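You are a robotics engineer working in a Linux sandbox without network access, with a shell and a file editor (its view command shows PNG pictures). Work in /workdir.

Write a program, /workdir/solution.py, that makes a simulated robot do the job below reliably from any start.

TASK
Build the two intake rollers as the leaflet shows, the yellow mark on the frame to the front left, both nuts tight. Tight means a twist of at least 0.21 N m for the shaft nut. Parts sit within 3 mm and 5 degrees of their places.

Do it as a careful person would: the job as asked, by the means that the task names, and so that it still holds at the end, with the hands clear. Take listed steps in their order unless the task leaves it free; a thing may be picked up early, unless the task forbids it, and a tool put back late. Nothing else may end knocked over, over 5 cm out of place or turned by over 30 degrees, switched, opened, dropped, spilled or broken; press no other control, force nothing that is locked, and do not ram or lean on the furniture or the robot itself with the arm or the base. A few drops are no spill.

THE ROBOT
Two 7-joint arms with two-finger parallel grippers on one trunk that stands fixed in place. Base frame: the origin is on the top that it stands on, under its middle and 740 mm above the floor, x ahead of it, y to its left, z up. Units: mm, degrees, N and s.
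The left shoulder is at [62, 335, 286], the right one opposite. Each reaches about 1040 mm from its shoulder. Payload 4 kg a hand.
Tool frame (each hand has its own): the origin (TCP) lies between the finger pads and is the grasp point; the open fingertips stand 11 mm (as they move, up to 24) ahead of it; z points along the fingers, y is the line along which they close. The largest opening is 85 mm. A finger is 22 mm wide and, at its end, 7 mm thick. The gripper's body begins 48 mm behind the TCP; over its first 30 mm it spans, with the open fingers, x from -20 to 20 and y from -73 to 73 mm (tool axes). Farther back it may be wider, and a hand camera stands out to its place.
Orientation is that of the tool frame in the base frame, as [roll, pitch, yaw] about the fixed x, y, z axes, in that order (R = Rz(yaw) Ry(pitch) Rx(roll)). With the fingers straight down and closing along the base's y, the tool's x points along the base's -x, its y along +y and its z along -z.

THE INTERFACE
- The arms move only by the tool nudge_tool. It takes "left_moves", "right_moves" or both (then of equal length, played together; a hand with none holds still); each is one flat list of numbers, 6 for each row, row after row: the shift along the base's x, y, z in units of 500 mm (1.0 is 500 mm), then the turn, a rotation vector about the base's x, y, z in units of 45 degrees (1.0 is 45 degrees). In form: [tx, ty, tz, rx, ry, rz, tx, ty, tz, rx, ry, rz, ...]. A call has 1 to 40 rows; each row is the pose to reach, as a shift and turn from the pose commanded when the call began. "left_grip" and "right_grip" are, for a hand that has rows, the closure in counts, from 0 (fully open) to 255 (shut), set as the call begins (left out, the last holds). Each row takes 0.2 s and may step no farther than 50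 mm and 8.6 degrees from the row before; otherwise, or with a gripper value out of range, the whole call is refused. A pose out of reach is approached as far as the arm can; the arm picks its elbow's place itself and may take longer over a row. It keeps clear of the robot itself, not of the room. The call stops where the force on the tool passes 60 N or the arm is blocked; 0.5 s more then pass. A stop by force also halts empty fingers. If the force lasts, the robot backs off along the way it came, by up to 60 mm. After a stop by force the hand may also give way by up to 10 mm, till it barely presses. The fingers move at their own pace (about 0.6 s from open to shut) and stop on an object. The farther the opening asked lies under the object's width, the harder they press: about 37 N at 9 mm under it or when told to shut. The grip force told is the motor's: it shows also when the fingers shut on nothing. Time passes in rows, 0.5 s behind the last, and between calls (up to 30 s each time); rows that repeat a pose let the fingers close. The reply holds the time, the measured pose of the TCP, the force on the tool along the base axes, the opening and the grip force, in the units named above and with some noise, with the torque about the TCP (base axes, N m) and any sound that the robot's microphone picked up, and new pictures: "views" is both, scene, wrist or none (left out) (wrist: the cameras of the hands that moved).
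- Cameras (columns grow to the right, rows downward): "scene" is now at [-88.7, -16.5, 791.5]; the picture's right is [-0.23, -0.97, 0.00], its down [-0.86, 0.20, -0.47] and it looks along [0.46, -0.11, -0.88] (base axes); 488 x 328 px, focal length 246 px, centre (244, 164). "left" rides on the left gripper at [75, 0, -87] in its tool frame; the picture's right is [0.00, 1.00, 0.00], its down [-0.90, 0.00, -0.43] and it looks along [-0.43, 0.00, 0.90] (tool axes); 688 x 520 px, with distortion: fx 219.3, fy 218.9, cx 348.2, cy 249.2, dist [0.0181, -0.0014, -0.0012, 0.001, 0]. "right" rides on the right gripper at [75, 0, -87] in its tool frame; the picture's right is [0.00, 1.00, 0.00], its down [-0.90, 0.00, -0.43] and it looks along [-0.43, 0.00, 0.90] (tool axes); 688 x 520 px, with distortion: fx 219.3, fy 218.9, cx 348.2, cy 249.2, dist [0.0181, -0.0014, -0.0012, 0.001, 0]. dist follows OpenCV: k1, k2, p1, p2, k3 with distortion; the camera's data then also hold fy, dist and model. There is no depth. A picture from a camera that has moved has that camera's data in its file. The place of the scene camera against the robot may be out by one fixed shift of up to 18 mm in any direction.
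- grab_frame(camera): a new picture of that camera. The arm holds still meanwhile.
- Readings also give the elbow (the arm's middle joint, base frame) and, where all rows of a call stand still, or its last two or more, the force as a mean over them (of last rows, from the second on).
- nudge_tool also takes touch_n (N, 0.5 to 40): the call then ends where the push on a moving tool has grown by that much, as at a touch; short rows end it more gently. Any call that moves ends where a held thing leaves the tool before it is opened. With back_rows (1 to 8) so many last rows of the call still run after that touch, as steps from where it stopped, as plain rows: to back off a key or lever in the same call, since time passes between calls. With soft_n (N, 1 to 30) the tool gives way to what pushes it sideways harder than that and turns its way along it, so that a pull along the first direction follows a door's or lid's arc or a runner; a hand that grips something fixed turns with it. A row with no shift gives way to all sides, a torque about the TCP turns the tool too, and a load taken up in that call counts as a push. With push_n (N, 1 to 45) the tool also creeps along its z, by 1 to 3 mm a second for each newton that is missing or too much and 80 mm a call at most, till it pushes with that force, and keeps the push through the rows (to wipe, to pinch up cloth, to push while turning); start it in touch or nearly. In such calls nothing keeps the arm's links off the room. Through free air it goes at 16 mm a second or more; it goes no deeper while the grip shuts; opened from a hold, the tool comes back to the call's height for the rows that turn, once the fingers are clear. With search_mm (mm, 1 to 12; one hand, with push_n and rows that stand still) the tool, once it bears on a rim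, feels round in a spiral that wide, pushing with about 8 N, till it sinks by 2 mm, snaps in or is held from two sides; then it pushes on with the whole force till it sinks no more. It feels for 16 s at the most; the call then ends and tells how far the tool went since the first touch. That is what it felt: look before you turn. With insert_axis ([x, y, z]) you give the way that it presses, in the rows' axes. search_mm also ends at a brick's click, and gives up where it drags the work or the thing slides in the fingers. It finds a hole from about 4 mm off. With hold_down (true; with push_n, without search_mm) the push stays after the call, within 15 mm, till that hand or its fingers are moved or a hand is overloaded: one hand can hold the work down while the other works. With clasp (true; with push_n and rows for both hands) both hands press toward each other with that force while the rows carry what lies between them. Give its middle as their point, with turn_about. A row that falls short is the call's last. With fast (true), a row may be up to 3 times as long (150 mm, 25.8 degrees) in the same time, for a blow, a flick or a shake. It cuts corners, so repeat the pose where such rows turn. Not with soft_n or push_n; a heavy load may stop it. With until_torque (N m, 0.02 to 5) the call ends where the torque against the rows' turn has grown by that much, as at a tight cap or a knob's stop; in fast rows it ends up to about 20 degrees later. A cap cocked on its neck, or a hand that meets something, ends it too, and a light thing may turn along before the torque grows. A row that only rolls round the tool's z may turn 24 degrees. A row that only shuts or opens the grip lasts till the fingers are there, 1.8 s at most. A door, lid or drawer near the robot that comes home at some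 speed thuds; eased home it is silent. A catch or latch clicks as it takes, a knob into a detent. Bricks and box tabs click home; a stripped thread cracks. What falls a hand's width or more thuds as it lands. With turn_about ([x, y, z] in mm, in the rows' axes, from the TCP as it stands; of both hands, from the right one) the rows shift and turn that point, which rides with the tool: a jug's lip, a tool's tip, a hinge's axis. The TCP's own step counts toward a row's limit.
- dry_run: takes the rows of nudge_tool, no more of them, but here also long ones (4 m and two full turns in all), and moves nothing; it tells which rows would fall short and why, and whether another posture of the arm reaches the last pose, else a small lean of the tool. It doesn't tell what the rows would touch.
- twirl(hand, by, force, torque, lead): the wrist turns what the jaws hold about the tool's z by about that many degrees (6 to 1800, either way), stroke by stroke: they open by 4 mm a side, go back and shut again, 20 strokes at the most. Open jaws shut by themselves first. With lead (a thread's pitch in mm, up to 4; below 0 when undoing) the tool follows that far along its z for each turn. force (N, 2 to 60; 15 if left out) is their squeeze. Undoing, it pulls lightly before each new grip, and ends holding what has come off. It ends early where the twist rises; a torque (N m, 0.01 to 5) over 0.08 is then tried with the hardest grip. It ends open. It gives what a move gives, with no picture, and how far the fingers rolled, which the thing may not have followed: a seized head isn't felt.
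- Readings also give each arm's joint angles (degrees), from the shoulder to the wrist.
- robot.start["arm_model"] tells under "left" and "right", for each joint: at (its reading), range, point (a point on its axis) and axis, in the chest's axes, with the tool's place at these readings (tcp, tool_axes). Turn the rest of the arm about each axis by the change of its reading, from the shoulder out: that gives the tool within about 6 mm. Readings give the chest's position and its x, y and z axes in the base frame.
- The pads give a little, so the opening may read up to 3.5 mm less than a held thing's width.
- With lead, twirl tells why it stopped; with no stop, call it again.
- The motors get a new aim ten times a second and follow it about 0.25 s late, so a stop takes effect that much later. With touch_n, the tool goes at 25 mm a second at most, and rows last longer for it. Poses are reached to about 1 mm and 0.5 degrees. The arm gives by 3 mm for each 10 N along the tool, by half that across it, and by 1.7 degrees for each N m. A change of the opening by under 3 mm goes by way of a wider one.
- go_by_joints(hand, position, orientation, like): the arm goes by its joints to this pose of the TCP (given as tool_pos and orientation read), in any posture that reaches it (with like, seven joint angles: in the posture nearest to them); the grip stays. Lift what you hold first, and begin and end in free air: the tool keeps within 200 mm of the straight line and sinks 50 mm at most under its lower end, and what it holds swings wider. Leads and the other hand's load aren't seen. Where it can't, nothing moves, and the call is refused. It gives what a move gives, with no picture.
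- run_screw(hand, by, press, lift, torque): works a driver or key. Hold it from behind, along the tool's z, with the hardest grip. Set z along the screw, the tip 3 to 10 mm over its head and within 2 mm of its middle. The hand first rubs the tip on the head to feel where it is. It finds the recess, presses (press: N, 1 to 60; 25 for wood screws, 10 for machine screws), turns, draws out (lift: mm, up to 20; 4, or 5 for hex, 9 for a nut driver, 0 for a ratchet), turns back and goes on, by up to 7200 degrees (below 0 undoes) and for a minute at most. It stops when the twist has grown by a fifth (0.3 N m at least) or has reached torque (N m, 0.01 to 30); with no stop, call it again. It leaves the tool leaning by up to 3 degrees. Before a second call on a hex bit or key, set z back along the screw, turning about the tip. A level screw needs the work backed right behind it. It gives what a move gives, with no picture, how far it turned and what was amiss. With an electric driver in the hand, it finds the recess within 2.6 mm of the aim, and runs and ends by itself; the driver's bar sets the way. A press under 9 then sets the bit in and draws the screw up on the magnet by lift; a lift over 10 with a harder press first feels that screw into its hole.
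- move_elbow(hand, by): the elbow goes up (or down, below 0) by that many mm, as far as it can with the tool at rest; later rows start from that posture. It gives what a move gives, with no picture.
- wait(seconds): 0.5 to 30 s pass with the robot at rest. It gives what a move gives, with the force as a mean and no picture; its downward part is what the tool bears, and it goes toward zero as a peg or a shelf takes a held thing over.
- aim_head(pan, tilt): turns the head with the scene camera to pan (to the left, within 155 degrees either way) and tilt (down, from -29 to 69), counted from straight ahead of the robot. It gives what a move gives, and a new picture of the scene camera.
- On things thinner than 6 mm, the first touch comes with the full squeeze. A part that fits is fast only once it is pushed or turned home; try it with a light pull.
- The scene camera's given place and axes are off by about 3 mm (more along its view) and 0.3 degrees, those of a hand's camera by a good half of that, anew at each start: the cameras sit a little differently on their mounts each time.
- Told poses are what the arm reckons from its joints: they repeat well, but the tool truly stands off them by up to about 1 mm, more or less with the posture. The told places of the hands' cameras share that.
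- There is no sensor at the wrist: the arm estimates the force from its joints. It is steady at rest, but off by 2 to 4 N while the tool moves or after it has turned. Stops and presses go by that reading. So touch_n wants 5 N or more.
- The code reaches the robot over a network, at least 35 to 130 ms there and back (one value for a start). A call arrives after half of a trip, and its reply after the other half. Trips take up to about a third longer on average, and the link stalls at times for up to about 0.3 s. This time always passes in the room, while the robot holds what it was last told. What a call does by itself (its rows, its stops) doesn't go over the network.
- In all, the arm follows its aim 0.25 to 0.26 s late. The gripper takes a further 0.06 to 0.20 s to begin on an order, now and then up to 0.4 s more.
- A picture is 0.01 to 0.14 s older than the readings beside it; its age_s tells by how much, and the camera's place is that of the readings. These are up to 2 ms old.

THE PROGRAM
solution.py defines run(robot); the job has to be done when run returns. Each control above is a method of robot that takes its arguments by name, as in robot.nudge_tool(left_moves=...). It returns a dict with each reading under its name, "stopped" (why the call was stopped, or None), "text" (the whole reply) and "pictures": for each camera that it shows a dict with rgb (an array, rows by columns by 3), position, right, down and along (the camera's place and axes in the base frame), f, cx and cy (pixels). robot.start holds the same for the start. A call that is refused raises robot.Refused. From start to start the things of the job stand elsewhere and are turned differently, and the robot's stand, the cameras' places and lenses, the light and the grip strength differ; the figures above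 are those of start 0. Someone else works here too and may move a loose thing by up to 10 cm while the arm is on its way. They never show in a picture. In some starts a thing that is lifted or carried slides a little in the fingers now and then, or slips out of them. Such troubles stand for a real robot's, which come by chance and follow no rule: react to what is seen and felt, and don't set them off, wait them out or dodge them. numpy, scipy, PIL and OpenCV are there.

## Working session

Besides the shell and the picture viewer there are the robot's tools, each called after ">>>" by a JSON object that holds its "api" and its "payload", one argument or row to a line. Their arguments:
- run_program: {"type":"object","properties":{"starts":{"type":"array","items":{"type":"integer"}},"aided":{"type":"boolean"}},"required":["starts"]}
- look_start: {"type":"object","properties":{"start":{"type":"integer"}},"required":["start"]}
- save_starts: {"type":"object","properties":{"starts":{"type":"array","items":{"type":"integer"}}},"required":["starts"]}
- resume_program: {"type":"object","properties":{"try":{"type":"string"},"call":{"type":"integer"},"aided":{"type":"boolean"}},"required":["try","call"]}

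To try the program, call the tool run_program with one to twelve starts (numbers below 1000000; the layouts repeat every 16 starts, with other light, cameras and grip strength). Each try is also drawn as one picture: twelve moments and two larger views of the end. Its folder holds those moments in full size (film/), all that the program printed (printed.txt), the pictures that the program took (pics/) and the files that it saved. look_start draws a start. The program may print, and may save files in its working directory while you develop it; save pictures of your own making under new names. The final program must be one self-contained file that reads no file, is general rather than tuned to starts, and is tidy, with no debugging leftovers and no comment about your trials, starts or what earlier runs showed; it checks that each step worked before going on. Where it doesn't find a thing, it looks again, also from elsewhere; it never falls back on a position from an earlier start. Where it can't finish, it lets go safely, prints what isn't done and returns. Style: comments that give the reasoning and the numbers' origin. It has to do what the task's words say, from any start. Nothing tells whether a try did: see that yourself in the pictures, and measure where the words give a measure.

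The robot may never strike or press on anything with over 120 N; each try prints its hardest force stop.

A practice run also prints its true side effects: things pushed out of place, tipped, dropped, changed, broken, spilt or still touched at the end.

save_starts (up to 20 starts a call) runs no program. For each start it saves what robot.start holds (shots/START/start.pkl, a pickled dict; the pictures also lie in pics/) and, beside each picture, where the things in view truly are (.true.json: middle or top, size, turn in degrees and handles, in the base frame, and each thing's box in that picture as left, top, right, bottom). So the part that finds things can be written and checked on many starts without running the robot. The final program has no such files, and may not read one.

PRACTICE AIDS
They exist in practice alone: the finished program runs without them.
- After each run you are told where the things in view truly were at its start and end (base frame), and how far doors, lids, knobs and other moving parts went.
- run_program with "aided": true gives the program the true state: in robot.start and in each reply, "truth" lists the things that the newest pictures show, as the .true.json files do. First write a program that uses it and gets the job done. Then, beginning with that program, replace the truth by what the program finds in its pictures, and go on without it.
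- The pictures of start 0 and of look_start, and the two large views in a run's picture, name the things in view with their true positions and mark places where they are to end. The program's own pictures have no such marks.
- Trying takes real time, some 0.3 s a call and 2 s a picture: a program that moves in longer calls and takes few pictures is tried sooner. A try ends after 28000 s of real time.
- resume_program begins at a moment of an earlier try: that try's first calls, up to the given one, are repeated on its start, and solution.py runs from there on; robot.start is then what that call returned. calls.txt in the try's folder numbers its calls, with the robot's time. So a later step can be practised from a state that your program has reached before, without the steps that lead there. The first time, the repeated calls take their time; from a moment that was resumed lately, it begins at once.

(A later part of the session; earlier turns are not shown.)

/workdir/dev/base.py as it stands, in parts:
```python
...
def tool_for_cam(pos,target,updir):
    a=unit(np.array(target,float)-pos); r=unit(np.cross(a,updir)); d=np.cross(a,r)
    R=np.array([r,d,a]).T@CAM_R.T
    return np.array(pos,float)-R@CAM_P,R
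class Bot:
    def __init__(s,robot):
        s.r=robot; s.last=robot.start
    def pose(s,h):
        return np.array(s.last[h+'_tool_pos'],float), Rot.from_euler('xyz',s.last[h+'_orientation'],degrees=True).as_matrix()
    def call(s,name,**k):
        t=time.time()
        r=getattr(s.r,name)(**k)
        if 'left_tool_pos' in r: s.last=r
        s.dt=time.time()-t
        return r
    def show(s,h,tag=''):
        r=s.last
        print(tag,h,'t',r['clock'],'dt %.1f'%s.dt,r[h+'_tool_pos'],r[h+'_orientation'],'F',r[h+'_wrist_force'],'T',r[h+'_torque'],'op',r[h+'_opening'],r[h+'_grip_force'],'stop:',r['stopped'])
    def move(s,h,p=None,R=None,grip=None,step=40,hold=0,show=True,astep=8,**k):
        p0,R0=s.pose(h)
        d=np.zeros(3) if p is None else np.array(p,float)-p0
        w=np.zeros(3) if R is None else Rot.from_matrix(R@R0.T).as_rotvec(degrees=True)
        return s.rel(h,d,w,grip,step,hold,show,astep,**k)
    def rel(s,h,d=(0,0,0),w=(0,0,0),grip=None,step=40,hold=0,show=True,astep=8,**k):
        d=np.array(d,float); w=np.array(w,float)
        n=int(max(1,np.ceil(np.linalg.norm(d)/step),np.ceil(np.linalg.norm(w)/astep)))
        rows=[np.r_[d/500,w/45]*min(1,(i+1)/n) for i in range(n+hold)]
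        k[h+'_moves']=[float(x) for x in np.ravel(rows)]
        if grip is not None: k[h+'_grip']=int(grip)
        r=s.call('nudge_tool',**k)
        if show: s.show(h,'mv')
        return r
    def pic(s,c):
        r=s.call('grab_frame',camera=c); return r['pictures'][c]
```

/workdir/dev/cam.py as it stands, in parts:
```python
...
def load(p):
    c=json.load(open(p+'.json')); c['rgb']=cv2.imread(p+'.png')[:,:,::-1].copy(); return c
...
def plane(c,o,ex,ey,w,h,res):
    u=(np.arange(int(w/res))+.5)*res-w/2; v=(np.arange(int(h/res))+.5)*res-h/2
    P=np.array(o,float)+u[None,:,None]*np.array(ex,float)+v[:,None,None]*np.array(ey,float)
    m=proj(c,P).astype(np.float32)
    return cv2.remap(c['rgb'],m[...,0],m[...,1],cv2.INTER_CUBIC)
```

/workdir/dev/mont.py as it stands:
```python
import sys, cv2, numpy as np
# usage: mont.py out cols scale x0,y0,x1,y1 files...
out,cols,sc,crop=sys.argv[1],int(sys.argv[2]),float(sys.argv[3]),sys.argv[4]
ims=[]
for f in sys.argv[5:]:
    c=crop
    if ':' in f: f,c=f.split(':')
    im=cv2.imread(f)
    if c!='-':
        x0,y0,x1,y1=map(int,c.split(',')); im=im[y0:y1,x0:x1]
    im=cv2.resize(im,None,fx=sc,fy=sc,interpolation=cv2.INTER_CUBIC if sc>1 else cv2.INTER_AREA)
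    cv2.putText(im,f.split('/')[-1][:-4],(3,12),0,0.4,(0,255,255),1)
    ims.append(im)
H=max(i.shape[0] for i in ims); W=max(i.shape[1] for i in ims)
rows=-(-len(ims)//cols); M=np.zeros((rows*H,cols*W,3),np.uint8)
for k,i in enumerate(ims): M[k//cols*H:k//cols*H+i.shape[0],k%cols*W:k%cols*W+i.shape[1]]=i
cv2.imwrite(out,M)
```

View /workdir/dev/b.png

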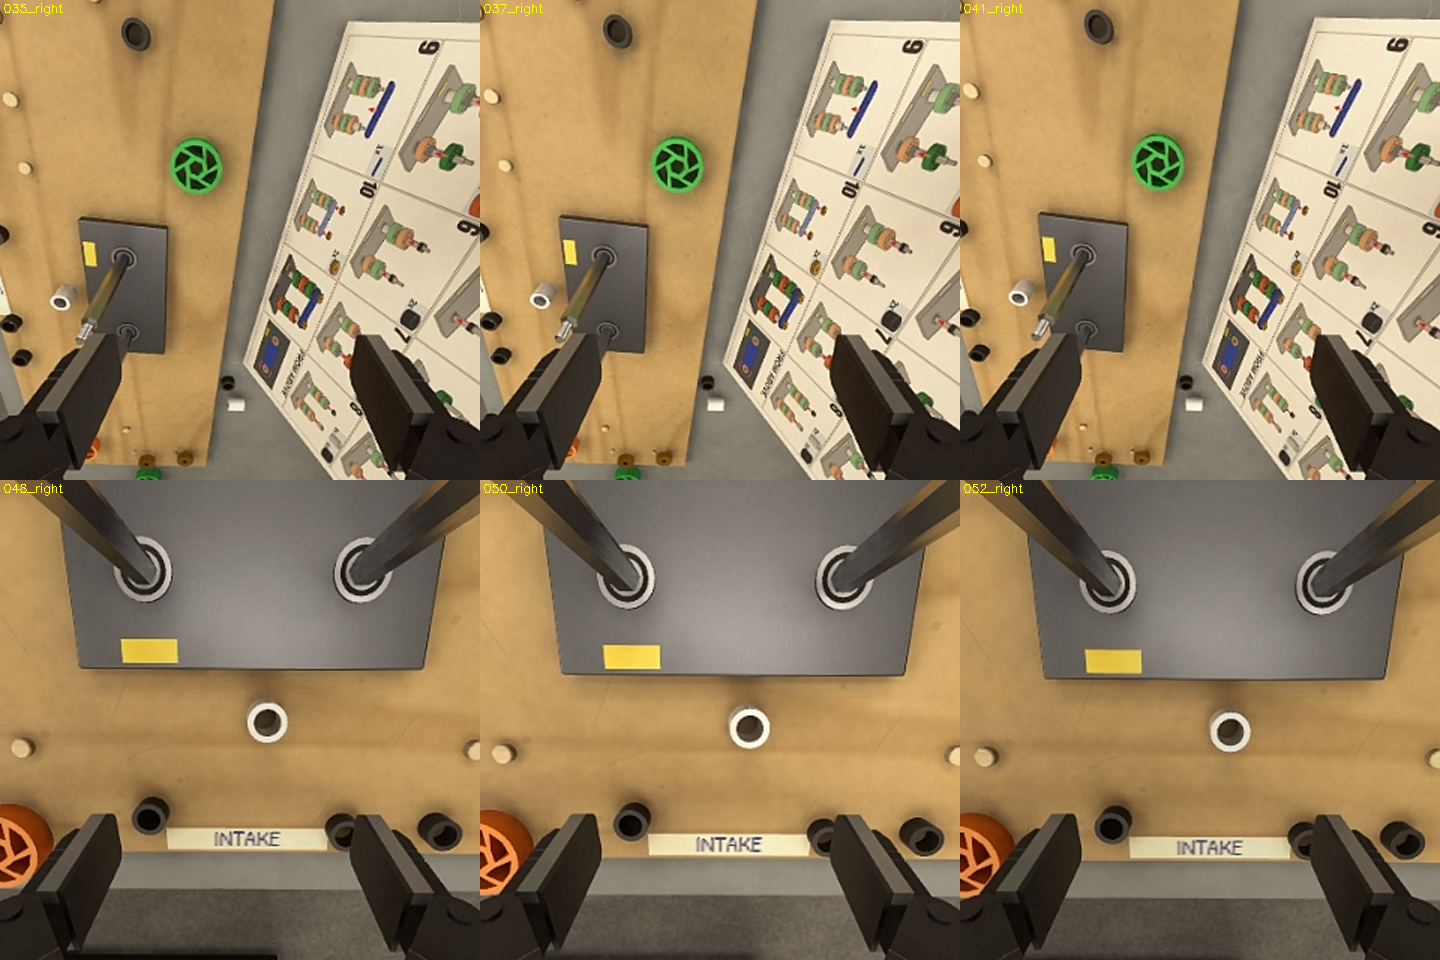

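```bash
cd /workdir; python3 - <<'E'
import pickle, numpy as np
from scipy.spatial.transform import Rotation as Rot
np.set_printoptions(precision=3,suppress=True,linewidth=150)
for i in (0,5):
  s=pickle.load(open(f'shots/{i}/start.pkl','rb'))
  for h in ('left','right'):
    m=s['arm_model'][h]; P=np.array(m['point']); A=np.array(m['axis']); A/=np.linalg.norm(A,axis=1)[:,None]
    R=np.eye(3); t=np.zeros(3); PP=[];AA=[]
    for j in range(7):
        PP.append(R@P[j]+t+s['chest position']); AA.append(R@A[j])
        r=Rot.from_rotvec(A[j]*np.radians(-m['at'][j])).as_matrix()
        t=t+R@(P[j]-r@P[j]); R=R@r
    print(i,h); print(np.c_[PP,AA]); print(R@m['tcp']+t+s['chest position'], (R@np.array(m['tool_axes']).T).ravel())
E
python3 - <<'E'
import sys,glob; sys.path.insert(0,'/workdir/dev')
from cam import *
P='/workdir/runs/004_start1/pics/'
c=load(P+'048_right')
a=plane(c,[495,90,22],[0,1,0],[1,0,0],220,110,0.2)
c=load('/workdir/runs/003_start1/pics/040_right')
b=plane(c,[495,-265,30],[1,0,0],[0,-1,0],220,60,0.2)
c=load('/workdir/runs/003_start1/pics/035_left')
d=plane(c,[582,419,31],[0,1,0],[1,0,0],55,55,0.15)
c=load('/workdir/runs/003_start1/pics/033_left')
e=plane(c,[406,449,26],[0,1,0],[1,0,0],55,55,0.15)
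f=plane(load(P+'048_right'),[570,99,37],[0,1,0],[1,0,0],55,55,0.15)
r=np.hstack([d,e,f]); r=np.pad(r,((0,0),(0,1100-r.shape[1]),(0,0)))
cv2.imwrite('/workdir/dev/a.png',np.vstack([a,b,r])[:,:,::-1])
E
```

```text
0 left
[[  60.     330.1    157.6      0.       0.      -1.   ]
 [  59.975  335.449  285.9      0.       1.       0.   ]
 [  59.948  341.886  496.363   -0.       0.       1.   ]
 [  60.002  335.447  706.677    0.       1.      -0.   ]
 [  59.989  329.091  915.092   -0.      -0.       1.   ]
 [  59.913  328.914 1021.017   -0.       1.      -0.   ]
 [  59.878  328.769 1188.518   -0.      -0.       1.   ]]
[  59.888  328.811 1330.518] [-1.  0. -0. -0. -1. -0. -0. -0.  1.]
0 right
[[  60.    -329.9    157.6      0.       0.       1.   ]
 [  60.016 -335.253  285.9      0.       1.       0.   ]
 [  60.049 -341.666  496.3     -0.       0.      -1.   ]
 [  60.025 -335.269  706.674    0.       1.      -0.   ]
 [  60.052 -328.962  915.064   -0.       0.      -1.   ]
 [  60.085 -328.725 1021.005    0.       1.       0.   ]
 [  60.076 -328.585 1188.406   -0.      -0.      -1.   ]]
[  60.108 -328.597 1330.506] [-1.  0.  0. -0. -1.  0.  0.  0.  1.]
5 left
[[  60.2    329.8    157.7      0.       0.      -1.   ]
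 [  60.189  335.212  286.      -0.       1.       0.   ]
 [  60.225  341.566  496.396   -0.       0.       1.   ]
 [  60.2    335.128  706.752   -0.       1.       0.   ]
 [  60.139  328.808  915.225    0.      -0.       1.   ]
 [  60.105  328.6   1021.14     0.       1.       0.   ]
 [  60.157  328.408 1188.641    0.      -0.       1.   ]]
[  60.186  328.455 1330.641] [-1. -0.  0.  0. -1. -0.  0. -0.  1.]
5 right
[[  60.2   -330.2    157.7      0.       0.       1.   ]
 [  60.206 -335.608  286.      -0.       1.       0.   ]
 [  60.151 -341.949  496.368    0.      -0.      -1.   ]
 [  60.144 -335.587  706.806   -0.       1.      -0.   ]
 [  60.158 -329.247  915.248    0.      -0.      -1.   ]
 [  60.118 -328.992 1021.143   -0.       1.      -0.   ]
 [  60.072 -328.789 1188.643    0.      -0.      -1.   ]]
[  60.109 -328.76  1330.643] [-1.  0. -0. -0. -1.  0. -0.  0.  1.]
```

View /workdir/dev/a.png

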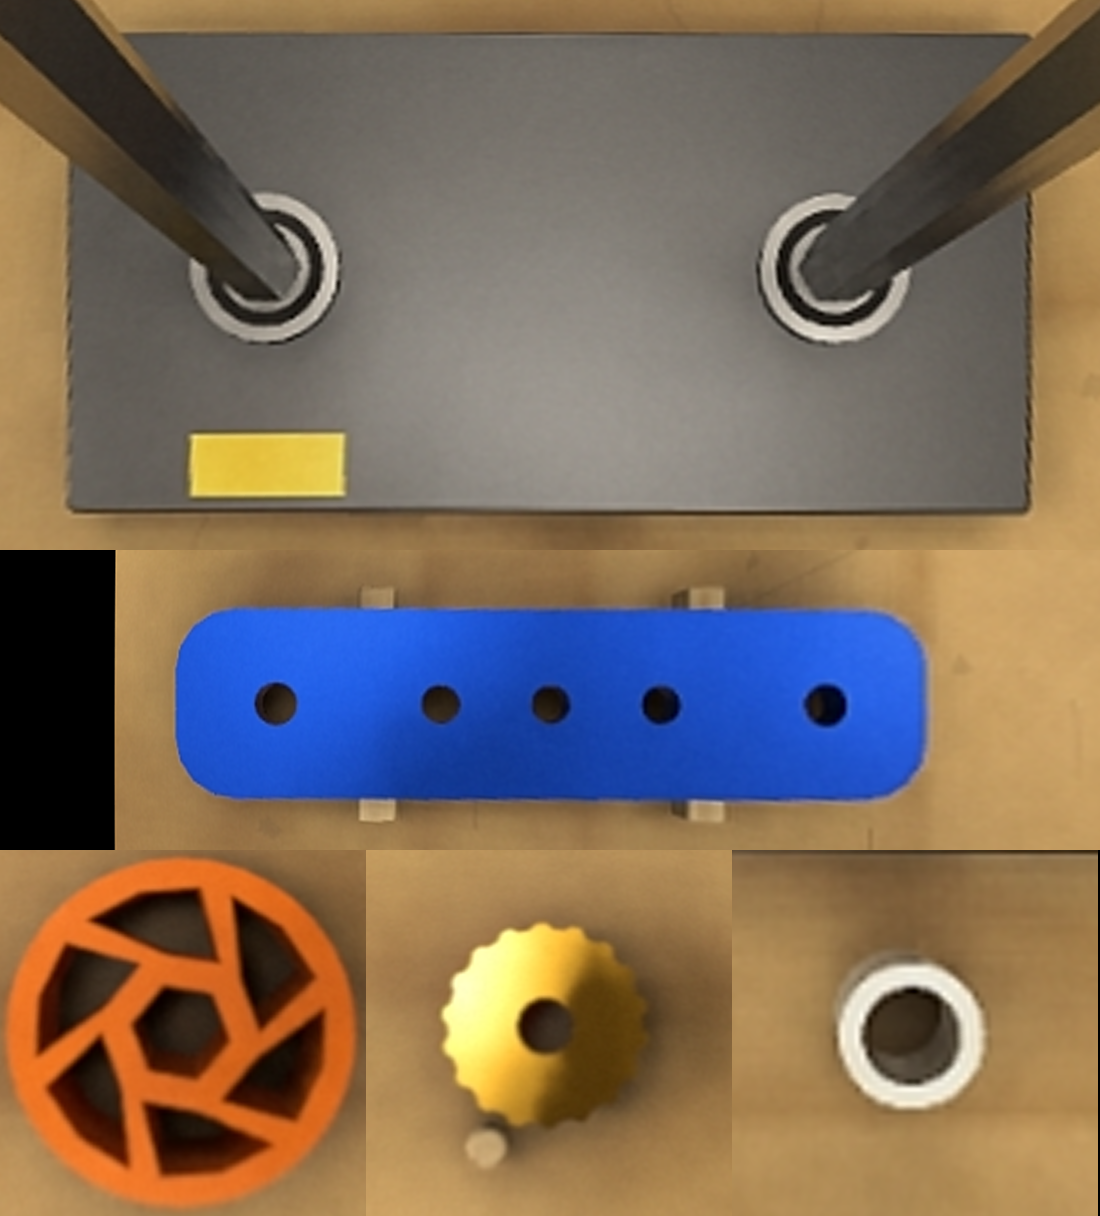

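```bash
cd /workdir; cat >> dev/base.py <<'E'
    def q(s,h): return np.array(s.last[h+'_joint angles'],float)
    def goj(s,h,p,R,show=True,q3=0,sel=None):
        sols=ik(h,p,R,q3)
        if not sols: print('NO IK',h,p); return None
        q=max(sols,key=lambda q:min(margin(q),30)-0.05*np.abs(q-s.q(h)).max()) if sel is None else sols[sel]
        try: r=s.call('go_by_joints',hand=h,position=[float(x) for x in p],orientation=[float(x) for x in Rot.from_matrix(R).as_euler('xyz',degrees=True)],like=[float(x) for x in q])
        except s.r.Refused as e:
            print('REFUSED',e); return None
        if show: s.show(h,'goj'); print('    asked',np.round(p,1),np.round(q,1),'got',s.q(h))
        return r
def Rz(a): a=np.radians(a); c,s=np.cos(a),np.sin(a); return np.array([[c,-s,0],[s,c,0],[0,0,1]])
def Ry(a): a=np.radians(a); c,s=np.cos(a),np.sin(a); return np.array([[c,0,s],[0,1,0],[-s,0,c]])
def lean(az,th): return Rz(az)@Ry(-th)@np.diag([1.,-1,-1])
LO=np.array([-175,-126,-175,2,-175,-117,-175.]); HI=np.array([175,126,175,145,175,117,175.])
def margin(q): return min((q-LO).min(),(HI-q).min())
def ik(h,p,R,q3=0):
    s=1 if h=='left' else -1
    d=np.array(p,float)-309.5*R[:,2]-[60,330*s,285.9]; L1,L2=420.8,314.3
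    c=(d@d-L1*L1-L2*L2)/(2*L1*L2)
    if abs(c)>1: return []
    q4=np.degrees(np.arccos(c)); w=Rz(s*q3)@[L2*np.sqrt(1-c*c),0,L1+L2*c]; rho=np.hypot(*d[:2])
    if abs(w[1])>rho: return []
    a=np.degrees(np.arctan2(d[1],d[0])-np.arcsin(w[1]/rho))
    q2=np.degrees(np.arctan2(np.sqrt(rho**2-w[1]**2),d[2])-np.arctan2(w[0],w[2]))
    M=(Rz(a)@Ry(q2)@Rz(s*q3)@Ry(q4)).T@R@np.diag([-1.,-1,1]); out=[]
    for f in (1,-1):
        q=np.array([-s*a,q2,q3,q4,s*np.degrees(np.arctan2(f*M[1,2],f*M[0,2])),f*np.degrees(np.arccos(np.clip(M[2,2],-1,1))),s*np.degrees(np.arctan2(f*M[2,1],-f*M[2,0]))])
        if margin(q)>0: out.append(q)
    return out
E
python3 - <<'E'
exec(open('/workdir/dev/base.py').read())
np.set_printoptions(precision=0,suppress=True,linewidth=200)
for h in ('right','left'):
  for az in range(-180,180,30):
    print(h,az,[ik(h,[495,90,z],lean(az,38)) for z in (200,70)])
E
```

```text
right -180 [[], []]
right -150 [[], []]
right -120 [[], []]
right -90 [[], []]
right -60 [[array([  60.,   60.,    0.,   39.,   33.,  100., -119.]), array([  60.,   60.,    0.,   39., -147., -100.,   61.])], [array([  60.,   68.,    0.,   46.,   32.,   87., -128.]), array([  60.,   68.,    0.,   46., -148.,  -87.,   52.])]]
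right -30 [[array([  62.,   45.,    0.,   71.,   41.,   71., -108.]), array([  62.,   45.,    0.,   71., -139.,  -71.,   72.])], [array([  62.,   56.,    0.,   76.,   46.,   60., -120.]), array([  62.,   56.,    0.,   76., -134.,  -60.,   60.])]]
right 0 [[array([ 60.,  34.,   0.,  93.,  50.,  44., -95.]), array([  60.,   34.,    0.,   93., -130.,  -44.,   85.])], [array([  60.,   47.,    0.,   98.,   70.,   34., -120.]), array([  60.,   47.,    0.,   98., -110.,  -34.,   60.])]]
right 30 [[array([ 50.,  27.,   0., 106.,  50.,  16., -65.]), array([  50.,   27.,    0.,  106., -130.,  -16.,  115.])], [array([  50.,   42.,    0.,  111.,  129.,   16., -146.]), array([ 50.,  42.,   0., 111., -51., -16.,  34.])]]
right 60 [[array([ 37.,  28.,   0., 105., -52.,  18.,  69.]), array([  37.,   28.,    0.,  105.,  128.,  -18., -111.])], [array([  37.,   43.,    0.,  111., -123.,   17.,  143.]), array([ 37.,  43.,   0., 111.,  57., -17., -37.])]]
right 90 [[array([ 28.,  35.,   0.,  92., -50.,  45.,  96.]), array([ 28.,  35.,   0.,  92., 130., -45., -84.])], [array([ 28.,  47.,   0.,  97., -68.,  36., 120.]), array([ 28.,  47.,   0.,  97., 112., -36., -60.])]]
right 120 [[array([ 26.,  46.,   0.,  69., -40.,  73., 109.]), array([ 26.,  46.,   0.,  69., 140., -73., -71.])], [array([ 26.,  56.,   0.,  74., -44.,  61., 121.]), array([ 26.,  56.,   0.,  74., 136., -61., -59.])]]
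right 150 [[array([ 28.,  62.,   0.,  36., -32., 102., 120.]), array([  28.,   62.,    0.,   36.,  148., -102.,  -60.])], [array([ 28.,  69.,   0.,  44., -32.,  89., 128.]), array([ 28.,  69.,   0.,  44., 148., -89., -52.])]]
left -180 [[array([ 21.,  59.,   0.,  42., -14., 115., 157.]), array([  21.,   59.,    0.,   42.,  166., -115.,  -23.])], [array([ 21.,  67.,   0.,  49., -13., 100., 161.]), array([  21.,   67.,    0.,   49.,  167., -100.,  -19.])]]
left -150 [[array([ 14.,  50.,   0.,  61., -25.,  98., 139.]), array([ 14.,  50.,   0.,  61., 155., -98., -41.])], [array([ 14.,  60.,   0.,  66., -25.,  84., 146.]), array([ 14.,  60.,   0.,  66., 155., -84., -34.])]]
left -120 [[array([  8.,  40.,   0.,  82., -36.,  77., 126.]), array([  8.,  40.,   0.,  82., 144., -77., -54.])], [array([  8.,  51.,   0.,  87., -39.,  64., 137.]), array([  8.,  51.,   0.,  87., 141., -64., -43.])]]
left -90 [[array([  6.,  29.,   0., 103., -49.,  55., 115.]), array([  6.,  29.,   0., 103., 131., -55., -65.])], [array([  6.,  44.,   0., 108., -63.,  43., 137.]), array([  6.,  44.,   0., 108., 117., -43., -43.])]]
left -60 [[array([ 12.,  20.,   0., 119., -66.,  30., 104.]), array([ 12.,  20.,   0., 119., 114., -30., -76.])], [array([  12.,   38.,    0.,  126., -112.,   29.,  155.]), array([ 12.,  38.,   0., 126.,  68., -29., -25.])]]
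left -30 [[array([ 28.,  16.,   0., 126., -86.,   1.,  88.]), array([ 28.,  16.,   0., 126.,  94.,  -1., -92.])], [array([ 28.,  37.,   0., 133.,   2., -28.,  -1.])]]
left 0 [[array([  44.,   19.,    0.,  120.,   68.,   28., -103.]), array([  44.,   19.,    0.,  120., -112.,  -28.,   77.])], [array([  44.,   38.,    0.,  127.,  117.,   29., -157.]), array([ 44.,  38.,   0., 127., -63., -29.,  23.])]]
left 30 [[array([  51.,   28.,    0.,  104.,   50.,   53., -114.]), array([  51.,   28.,    0.,  104., -130.,  -53.,   66.])], [array([  51.,   43.,    0.,  110.,   66.,   42., -138.]), array([  51.,   43.,    0.,  110., -114.,  -42.,   42.])]]
left 60 [[array([  50.,   39.,    0.,   84.,   37.,   76., -125.]), array([  50.,   39.,    0.,   84., -143.,  -76.,   55.])], [array([  50.,   51.,    0.,   89.,   41.,   62., -137.]), array([  50.,   51.,    0.,   89., -139.,  -62.,   43.])]]
left 90 [[array([  45.,   49.,    0.,   62.,   26.,   96., -138.]), array([  45.,   49.,    0.,   62., -154.,  -96.,   42.])], [array([  45.,   59.,    0.,   68.,   26.,   83., -145.]), array([  45.,   59.,    0.,   68., -154.,  -83.,   35.])]]
left 120 [[array([  37.,   59.,    0.,   43.,   15.,  114., -156.]), array([  37.,   59.,    0.,   43., -165., -114.,   24.])], [array([  37.,   66.,    0.,   50.,   14.,   99., -160.]), array([  37.,   66.,    0.,   50., -166.,  -99.,   20.])]]
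left 150 [[], []]
```

```bash
cd /workdir; cat dev/base.py > solution.py; cat >> solution.py <<'E'
def run(robot):
    b=Bot(robot)
    h='left'
    b.move('right',[450,-300,330])
    R=lean(30,38)
    b.goj(h,[495,145,260],R,sel=1); print(b.last['text']); b.pic(h)
    b.move(h,[495,145,190],R); b.pic(h)
    b.move(h,[495,145,140],R); b.pic(h)
    b.move(h,[495,145,200],R)
    b.move(h,[495,35,200],R); b.pic(h)
    b.move(h,[495,35,140],R); b.pic(h)
    b.move(h,[455,12,140],R); b.pic(h)
    b.move(h,[455,12,250],R)
    b.goj(h,[560,60,330],lean(0,0))
    p,R2=tool_for_cam(np.array([590,-200,400.]),[590,60,400],[0,0,1])
    b.goj('right',p,R2); b.pic('right')
    for g in (100,150,190,220,255):
        b.rel(h,grip=g); 
        if g in (100,190): b.pic('right'); b.pic('left')
    b.goj(h,[590,60,330],lean(-90,0))
    for g in (190,100,0):
        b.rel(h,grip=g); b.pic('right')
    b.goj('right',[450,-400,330],lean(0,0))
    R=lean(30,38)
    b.goj(h,[644,215,250],R,sel=1)
    c=np.array([644,215,18.3]); p=c-R[:,2]*12
    b.move(h,p+[0,0,40],R,grip=130); b.pic(h)
    b.move(h,p+[0,0,15],R)
    b.rel(h,[0,0,-25],touch_n=6,step=2); print(b.last['text'])
    b.rel(h,[0,0,5]); b.pic(h)
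    b.rel(h,grip=255); print(b.last['text'])
    b.rel(h,[0,0,190]); b.pic(h)
    b.move(h,np.array([495,145,200])-R[:,2]*12,R); b.pic(h)
E
```

```text
(no output)
```

>>> {"api": "run_program", "payload": {
  "starts": [1]
}}

```text
start 1: the program ran to its end; ended at 72 s after 47 calls; force stops 0; side effects: ir short a2 is still touched; picture: runs/005_start1/film.png
truly, at the start (base frame, mm): long spacer middle [570.0, 99.0, 24.0], turned 19.0 degrees; green intake wheel middle [420.0, -75.0, 21.0], turned 107.0 degrees; short spacer middle [644.0, 215.0, 18.0], turned -24.0 degrees; orange intake wheel middle [582.0, 419.0, 21.0], turned 140.0 degrees; short spacer middle [697.0, 379.0, 6.0], turned 54.0 degrees; green intake wheel middle [475.0, 539.0, 10.0], turned -94.0 degrees; short spacer middle [634.0, 27.0, 18.0], turned -48.0 degrees; short spacer middle [645.0, 153.0, 18.0], turned -44.0 degrees; orange intake wheel middle [654.0, -68.0, 21.0], turned -111.0 degrees; short spacer middle [477.0, -173.0, 18.0], turned 16.0 degrees; green intake wheel middle [679.0, -203.0, 17.0], turned 147.0 degrees; short spacer middle [349.0, 257.0, 6.0], turned -116.0 degrees; orange intake wheel middle [603.0, 320.0, 21.0], turned 63.0 degrees; long spacer middle [331.0, 300.0, 11.0], turned 91.0 degrees; side plate middle [495.0, -265.0, 26.0], turned -180.0 degrees; shaft nut middle [406.0, 449.0, 19.0], turned -165.0 degrees
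truly, at the end (base frame, mm): long spacer middle [570.0, 99.0, 24.0], turned 19.0 degrees; green intake wheel middle [420.0, -75.0, 21.0], turned 107.0 degrees; short spacer middle [495.0, 145.0, 186.0], turned -25.0 degrees; orange intake wheel middle [582.0, 419.0, 21.0], turned 140.0 degrees; short spacer middle [697.0, 379.0, 6.0], turned 54.0 degrees; green intake wheel middle [475.0, 539.0, 10.0], turned -94.0 degrees; short spacer middle [634.0, 27.0, 18.0], turned -48.0 degrees; short spacer middle [645.0, 153.0, 18.0], turned -44.0 degrees; orange intake wheel middle [654.0, -68.0, 21.0], turned -111.0 degrees; short spacer middle [477.0, -173.0, 18.0], turned 16.0 degrees; green intake wheel middle [679.0, -203.0, 17.0], turned 147.0 degrees; short spacer middle [349.0, 257.0, 6.0], turned -116.0 degrees; orange intake wheel middle [603.0, 320.0, 21.0], turned 63.0 degrees; long spacer middle [331.0, 300.0, 11.0], turned 91.0 degrees; side plate middle [495.0, -265.0, 26.0], turned -180.0 degrees; shaft nut middle [406.0, 449.0, 19.0], turned -165.0 degrees
11] op 41.7 0.5 stop: stopped in row 6 (left hand): the force on the tool changed by as much as was asked; the commanded pose now lies on the row's line, as far along as the tool got
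clock: 66.9
left_tool_pos: [637.6, 211.1, 37.1]
left_orientation: [179.8, -37.8, 30.1]
left_wrist_force: [-1.7, 0.1, 0.6]
left_torque: [-0.11, -0.21, -0.11]
left_opening: 41.7
left_grip_force: 0.5
left_joint angles: [36.5, 49.8, 14.1, 103.5, -106.8, -22.0, 52.7]
left_elbow: [322.2, 143.0, 556.0]
right_tool_pos: [450.0, -399.6, 330.1]
right_orientation: [-180.0, 0.0, 0.0]
right_wrist_force: [0.5, -1.8, 7.3]
right_torque: [0.09, -0.04, -0.04]
right_opening: 85.1
right_grip_force: 0.0
right_joint angles: [-8.2, 11.9, 2.6, 88.7, -0.5, 79.4, 10.9]
right_elbow: [145.0, -348.1, 697.7]
left joints allow a turn about the tool's z of: [120.0, -280.0]
chest position: [-0.1, 0.0, 285.7]
chest axes: [[1.0, 0.0, 0.0], [0.0, 1.0, 0.0], [0.0, 0.0, 1.0]]
head pan, tilt: [20.7, 52.5]
stopped in row 6 (left hand): the force on the tool changed by as much as was asked; the commanded pose now lies on the row's line, as far along as the tool got
mv left t 67.7 dt 1.6 [637.5, 211.0, 41.5] [179.7, -37.8, 30.2] F [-2.7, -0.7, -3.9] T [0.21, -0.6, -0.08] op 41.2 0.1 stop: None
mv left t 68.8 dt 1.8 [637.7, 211.0, 41.8] [179.7, -37.8, 30.2] F [-2.6, -0.5, -2.9] T [0.1, -0.58, -0.07] op 21.3 30.2 stop: None
clock: 68.8
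left_tool_pos: [637.7, 211.0, 41.8]
left_orientation: [179.7, -37.8, 30.2]
left_wrist_force: [-2.6, -0.5, -2.9]
left_mean force: [-2.46, -0.58, -3.09]
left_torque: [0.1, -0.58, -0.07]
left_opening: 21.3
left_grip_force: 30.2
left_joint angles: [36.2, 49.1, 13.7, 103.6, -107.3, -22.4, 53.5]
left_elbow: [321.0, 145.9, 560.0]
right_tool_pos: [450.0, -399.6, 330.1]
right_orientation: [-180.0, 0.0, 0.0]
right_wrist_force: [1.2, -2.7, 6.5]
right_mean force: [1.2, -2.44, 6.44]
right_torque: [0.19, 0.07, -0.03]
right_opening: 85.1
right_grip_force: 0.1
right_joint angles: [-8.2, 11.9, 2.6, 88.7, -0.5, 79.4, 10.9]
right_elbow: [145.0, -348.1, 697.7]
left joints allow a turn about the tool's z of: [120.0, -280.0]
chest position: [-0.1, 0.0, 285.7]
chest axes: [[1.0, 0.0, 0.0], [0.0, 1.0, 0.0], [0.0, 0.0, 1.0]]
head pan, tilt: [20.7, 52.5]
mv left t 70.5 dt 3.1 [637.6, 210.9, 231.8] [179.7, -37.7, 30.2] F [0.5, 0.2, -1.9] T [-0.06, -0.12, -0.05] op 21.3 29.5 stop: None
mv left t 72.2 dt 2.7 [487.9, 141.0, 209.8] [179.9, -38.1, 30.0] F [-1.0, 0.6, -0.9] T [-0.13, -0.16, -0.03] op 21.3 29.5 stop: None
```

```bash
cd /workdir; grep -E "^(mv|goj|    asked|REF|NO)" runs/005_start1/printed.txt | sed 's/T \[[^]]*\]//' | cut -c1-150; ls runs/005_start1/pics/*.png | xargs -n1 basename | tr '\n' ' '; P=runs/005_start1/pics; python3 dev/mont.py dev/a.png 4 1.5 228,170,468,410 $(ls $P/*left.png | tail -n +2); python3 dev/mont.py dev/b.png 3 1.5 188,20,508,340 $(ls $P/*right.png | tail -n +2)
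```

```text
mv right t 2.1 dt 2.3 [449.4, -300.3, 329.4] [179.9, 0.1, 179.9] F [-2.1, -3.0, -1.4]  op 85.1 0.0 stop: None
goj left t 11.3 dt 10.0 [494.9, 145.1, 260.3] [179.6, -38.2, 29.9] F [0.4, 1.9, 0.0]  op 85.1 0.0 stop: None
    asked [495 145 260] [  46.1   18.4    0.   106.9 -133.   -54.8   75.8] got [  43.4   18.2   -3.4  107.3 -131.5  -55.1   74.6]
mv left t 12.4 dt 1.2 [494.7, 144.9, 189.8] [-179.6, -37.9, 30.0] F [0.2, 0.9, -0.9]  op 85.1 0.2 stop: None
mv left t 13.4 dt 1.1 [495.1, 144.6, 139.9] [-179.6, -37.9, 29.9] F [0.2, 1.4, -0.3]  op 85.1 0.1 stop: None
mv left t 14.7 dt 1.2 [495.2, 145.3, 199.9] [179.5, -37.8, 30.4] F [-0.4, 3.1, -1.1]  op 85.1 0.0 stop: None
mv left t 15.9 dt 1.2 [494.5, 34.8, 199.9] [-179.8, -38.3, 29.9] F [-0.1, 0.9, -0.5]  op 85.1 0.0 stop: None
mv left t 17.1 dt 1.1 [495.9, 35.9, 140.2] [-179.9, -37.8, 29.6] F [0.2, 0.9, -1.5]  op 85.1 0.1 stop: None
mv left t 18.3 dt 1.0 [454.4, 12.1, 139.9] [179.8, -38.3, 30.3] F [0.8, 0.5, -0.6]  op 85.1 0.1 stop: None
mv left t 19.6 dt 1.4 [455.1, 11.6, 250.3] [179.8, -37.6, 30.0] F [1.0, 1.7, 0.1]  op 85.1 0.1 stop: None
goj left t 28.5 dt 9.2 [560.5, 60.4, 330.0] [179.7, 0.1, 0.0] F [0.3, 2.2, 0.9]  op 85.1 0.1 stop: None
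    asked [560  60 330] [ 28.4  37.2   0.   49.4   0.   93.4 -28.4] got [ 28.2  37.1   0.4  49.5  -0.6  93.3 -27.9]
REFUSED it found no way there; nothing moved
mv left t 29.9 dt 1.2 [560.4, 60.1, 329.6] [-179.8, 0.3, 0.0] F [0.9, 2.1, 0.7]  op 52.4 0.1 stop: None
mv left t 31.3 dt 1.1 [560.4, 60.1, 329.7] [-179.9, 0.3, 0.0] F [0.7, 2.0, 0.7]  op 35.3 0.0 stop: None
mv left t 32.5 dt 0.9 [560.4, 60.1, 329.7] [-179.8, 0.3, 0.0] F [0.9, 2.1, 0.8]  op 21.3 0.1 stop: None
mv left t 33.7 dt 1.1 [560.4, 60.1, 329.7] [-179.8, 0.3, 0.0] F [0.9, 2.4, 0.5]  op 11.2 0.0 stop: None
mv left t 34.7 dt 1.6 [560.4, 60.1, 329.6] [-179.8, 0.3, 0.0] F [1.1, 2.5, 0.4]  op 0.0 21.5 stop: None
goj left t 40.1 dt 5.7 [590.4, 60.4, 330.0] [-179.8, 0.1, -90.0] F [0.4, 3.0, 0.6]  op 0.0 21.7 stop: None
    asked [590  60 330] [27.  42.3  0.  39.9  0.  97.8 63. ] got [26.9 42.3  0.  40.   0.2 97.6 63.1]
mv left t 41.0 dt 1.7 [590.3, 60.3, 330.1] [-179.8, 0.1, -90.0] F [0.1, 3.0, 0.6]  op 22.1 0.1 stop: None
mv left t 42.3 dt 1.3 [590.3, 60.3, 330.0] [-179.8, 0.1, -90.0] F [0.2, 3.3, 0.8]  op 52.1 0.1 stop: None
mv left t 43.6 dt 1.3 [590.3, 60.3, 330.0] [-179.8, 0.1, -90.0] F [0.1, 3.0, 0.5]  op 84.8 0.0 stop: None
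goj right t 52.8 dt 9.3 [450.0, -399.6, 330.2] [-180.0, 0.0, 0.0] F [1.7, -4.7, 7.4]  op 85.1 0.2 stop: None
    asked [ 450 -400  330] [-10.2  12.    0.   88.7  -0.   79.4  10.2] got [-8.2 11.9  2.6 88.7 -0.5 79.4 10.9]
goj left t 62.6 dt 10.5 [643.7, 214.9, 250.2] [179.9, -38.3, 30.0] F [0.6, 2.4, -0.7]  op 84.8 0.0 stop: None
    asked [644 215 250] [  26.7   28.3    0.    92.8 -134.2  -45.8   94.2] got [  24.    28.4   -4.    93.1 -131.3  -46.7   92. ]
mv left t 64.2 dt 2.3 [637.7, 211.7, 67.7] [-179.6, -38.0, 29.8] F [0.3, 1.3, -0.7]  op 41.2 0.1 stop: None
mv left t 65.1 dt 0.9 [637.6, 210.9, 42.6] [179.7, -37.8, 30.2] F [0.5, 1.8, 0.1]  op 41.2 0.1 stop: None
mv left t 66.9 dt 3.4 [637.6, 211.1, 37.1] [179.8, -37.8, 30.1] F [-1.7, 0.1, 0.6]  op 41.7 0.5 stop: stopped in row 6 (left hand): the force on the t
mv left t 67.7 dt 1.6 [637.5, 211.0, 41.5] [179.7, -37.8, 30.2] F [-2.7, -0.7, -3.9]  op 41.2 0.1 stop: None
mv left t 68.8 dt 1.8 [637.7, 211.0, 41.8] [179.7, -37.8, 30.2] F [-2.6, -0.5, -2.9]  op 21.3 30.2 stop: None
mv left t 70.5 dt 3.1 [637.6, 210.9, 231.8] [179.7, -37.7, 30.2] F [0.5, 0.2, -1.9]  op 21.3 29.5 stop: None
mv left t 72.2 dt 2.7 [487.9, 141.0, 209.8] [179.9, -38.1, 30.0] F [-1.0, 0.6, -0.9]  op 21.3 29.5 stop: None
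000_left.png 000_right.png 000_scene.png 004_left.png 006_left.png 008_left.png 011_left.png 014_left.png 016_left.png 021_right.png 023_right.png 024_left.png 027_right.png 028_left.png 035_right.png 037_right.png 039_right.png 045_left.png 050_left.png 053_left.png 055_left.png 
```

View /workdir/dev/a.png

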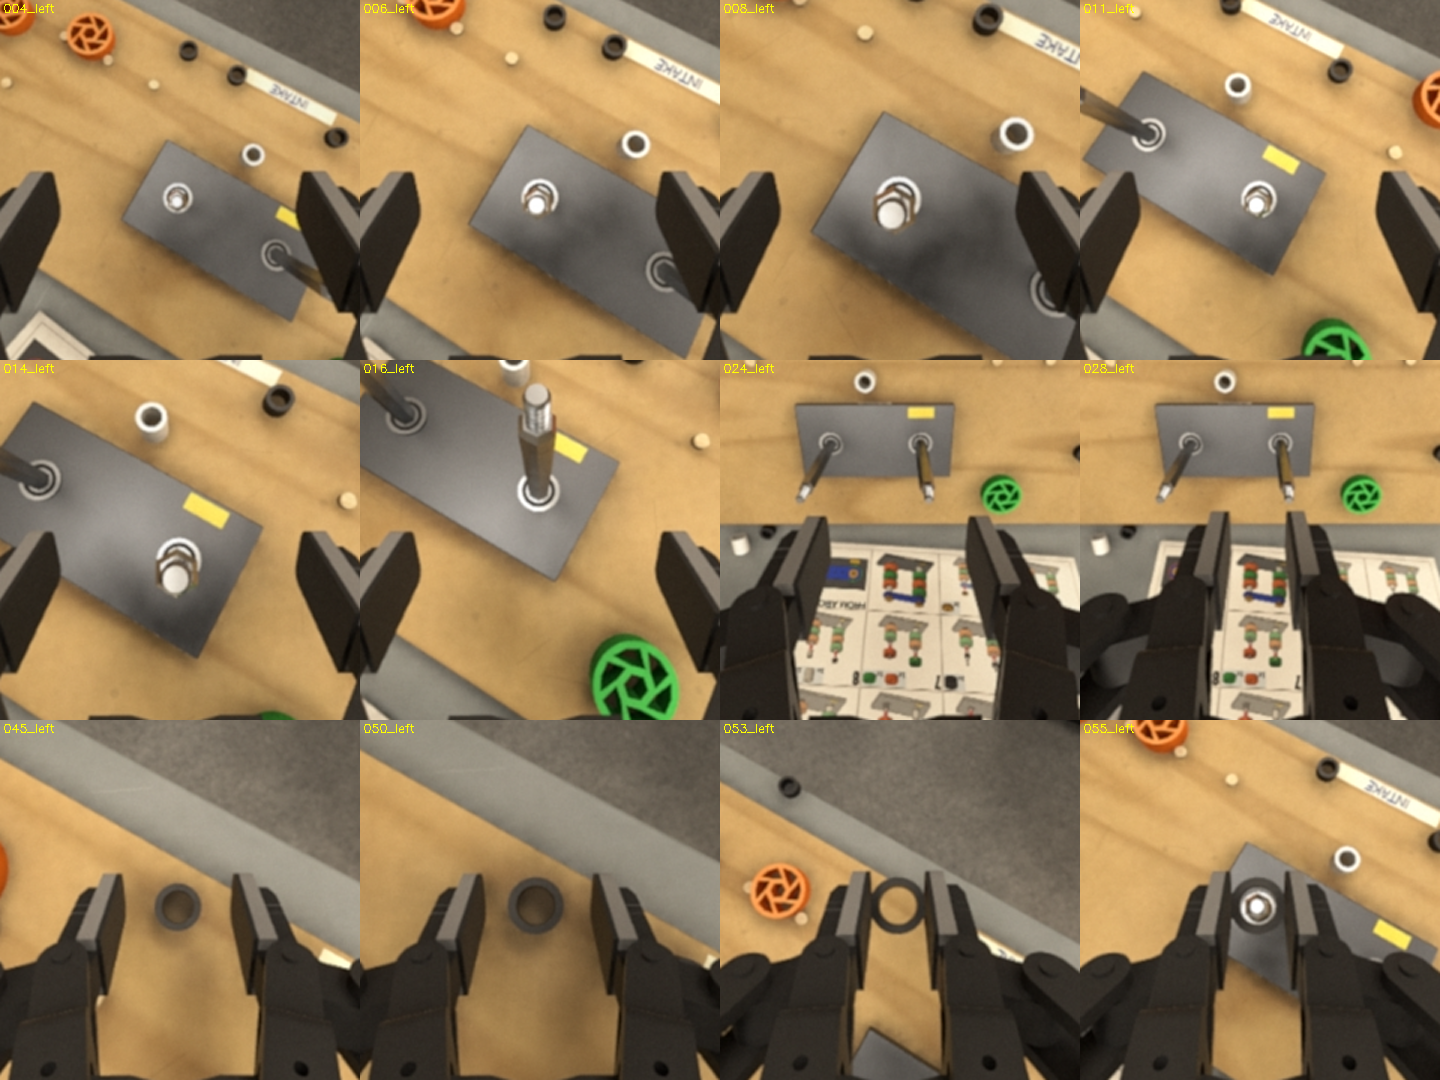

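View /workdir/dev/b.png

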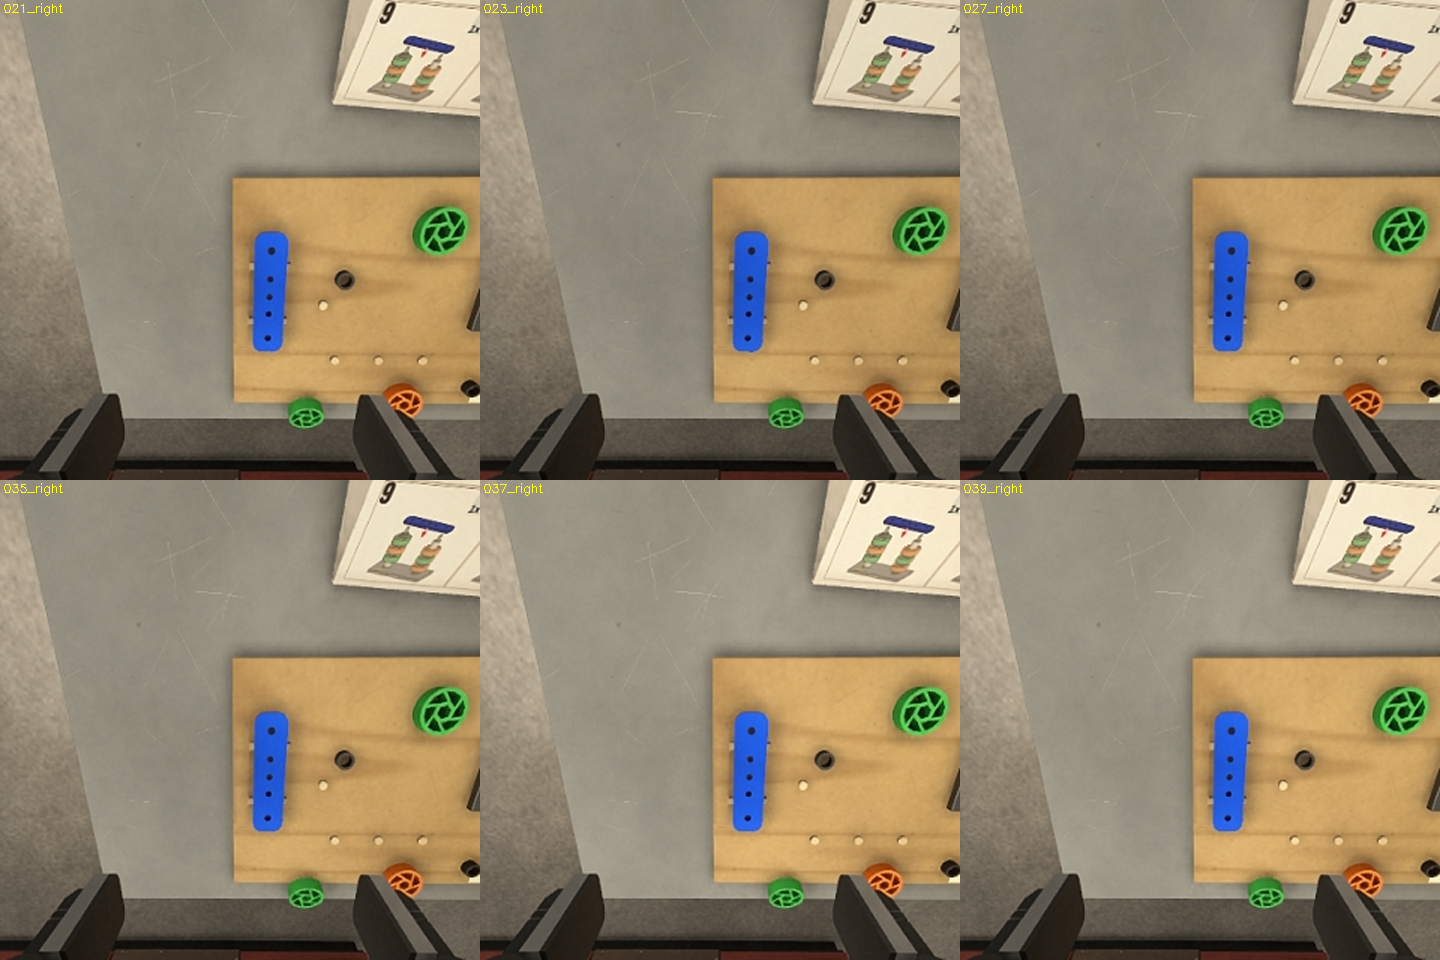

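```bash
cd /workdir; python3 - <<'E'
s=open('dev/base.py').read()
s=s.replace("s.r=robot; s.last=robot.start\n","s.r=robot; s.last=robot.start; s.cmd={h:s.pose(h) for h in ('left','right')}\n")
s=s.replace("        p0,R0=s.pose(h)\n","        p0,R0=s.cmd[h]\n")
s=s.replace("""        if show: s.show(h,'mv')
""","""        p0,R0=s.cmd[h]; f=1
        if r['stopped'] and d@d>0: f=np.clip((s.pose(h)[0]-p0)@d/(d@d),0,1)
        elif r['stopped'] and w@w>0: f=np.clip(Rot.from_matrix(s.pose(h)[1]@R0.T).as_rotvec(degrees=True)@w/(w@w),0,1)
        s.cmd[h]=(p0+f*d,Rot.from_rotvec(f*w,degrees=True).as_matrix()@R0)
        if 'push_n' in k or 'soft_n' in k or 'out of reach' in r['text']: s.cmd[h]=s.pose(h)
        if show: s.show(h,'mv')
""")
s=s.replace("""        if show: s.show(h,'goj');""","""        s.cmd[h]=(np.array(p,float),R)
        if show: s.show(h,'goj');""")
s=s.replace("""'F',r[h+'_wrist_force']""","""'err',np.round(s.pose(h)[0]-s.cmd[h][0],1),np.round(Rot.from_matrix(s.pose(h)[1]@s.cmd[h][1].T).as_rotvec(degrees=True),1),'F',r[h+'_wrist_force']""")
s=s.replace("""'stop:',r['stopped'])""","""[l for l in r['text'].split('\\n') if not l.startswith(('left_','right_','chest','head','clock','left joints','right joints'))])""")
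open('dev/base.py','w').write(s)
E
cat dev/base.py > solution.py; cat >> solution.py <<'E'
def run(robot):
    b=Bot(robot)
    h='left'
    R=lean(30,38)
    b.cmd[h]=(np.array([495,145,200])-R[:,2]*12,R)
    for d in [(.3,0,0)]*4+[(-.3,0,0)]*4+[(0,.3,0)]*3+[(0,-.3,0)]*3:
        b.rel(h,d)
    b.call('wait',seconds=2); b.show(h)
    b.rel(h,[0,0,-8]); b.pic(h)
    for off in (2,1,0.5):
        p=b.cmd[h][0].copy()
        b.rel(h,[off,0,0])
        b.rel(h,[0,0,-50],touch_n=8,step=3)
        b.move(h,p+[off,0,0])
        b.move(h,p)
    b.pic(h)
    b.rel(h,[0,0,-150],touch_n=8,step=5); b.pic(h)
    b.rel(h,[0,0,2])
    b.rel(h,grip=130); b.pic(h)
    b.rel(h,[0,0,150]); b.pic(h)
    b.move(h,[560,400,220]); 
    c=np.array([582,419,21.5]); p=c-R[:,2]*12; p[2]=12+27
    b.move(h,p+[0,0,40],grip=40); b.pic(h)
    b.move(h,p,touch_n=8)
    b.rel(h,grip=255)
    b.rel(h,[0,0,190]); b.pic(h)
    b.move(h,np.array([495,145,192])-R[:,2]*12+[0,0,25],R)
    b.rel(h,[0,0,-25]); b.pic(h)
    b.rel(h,[0,0,-50],touch_n=8,step=3); b.pic(h)
E
```

```text
(no output)
```

>>> {"api": "resume_program", "payload": {
  "try": "005_start1",
  "call": 47
}}

```text
refused: call: 1 to 46 in that try
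```

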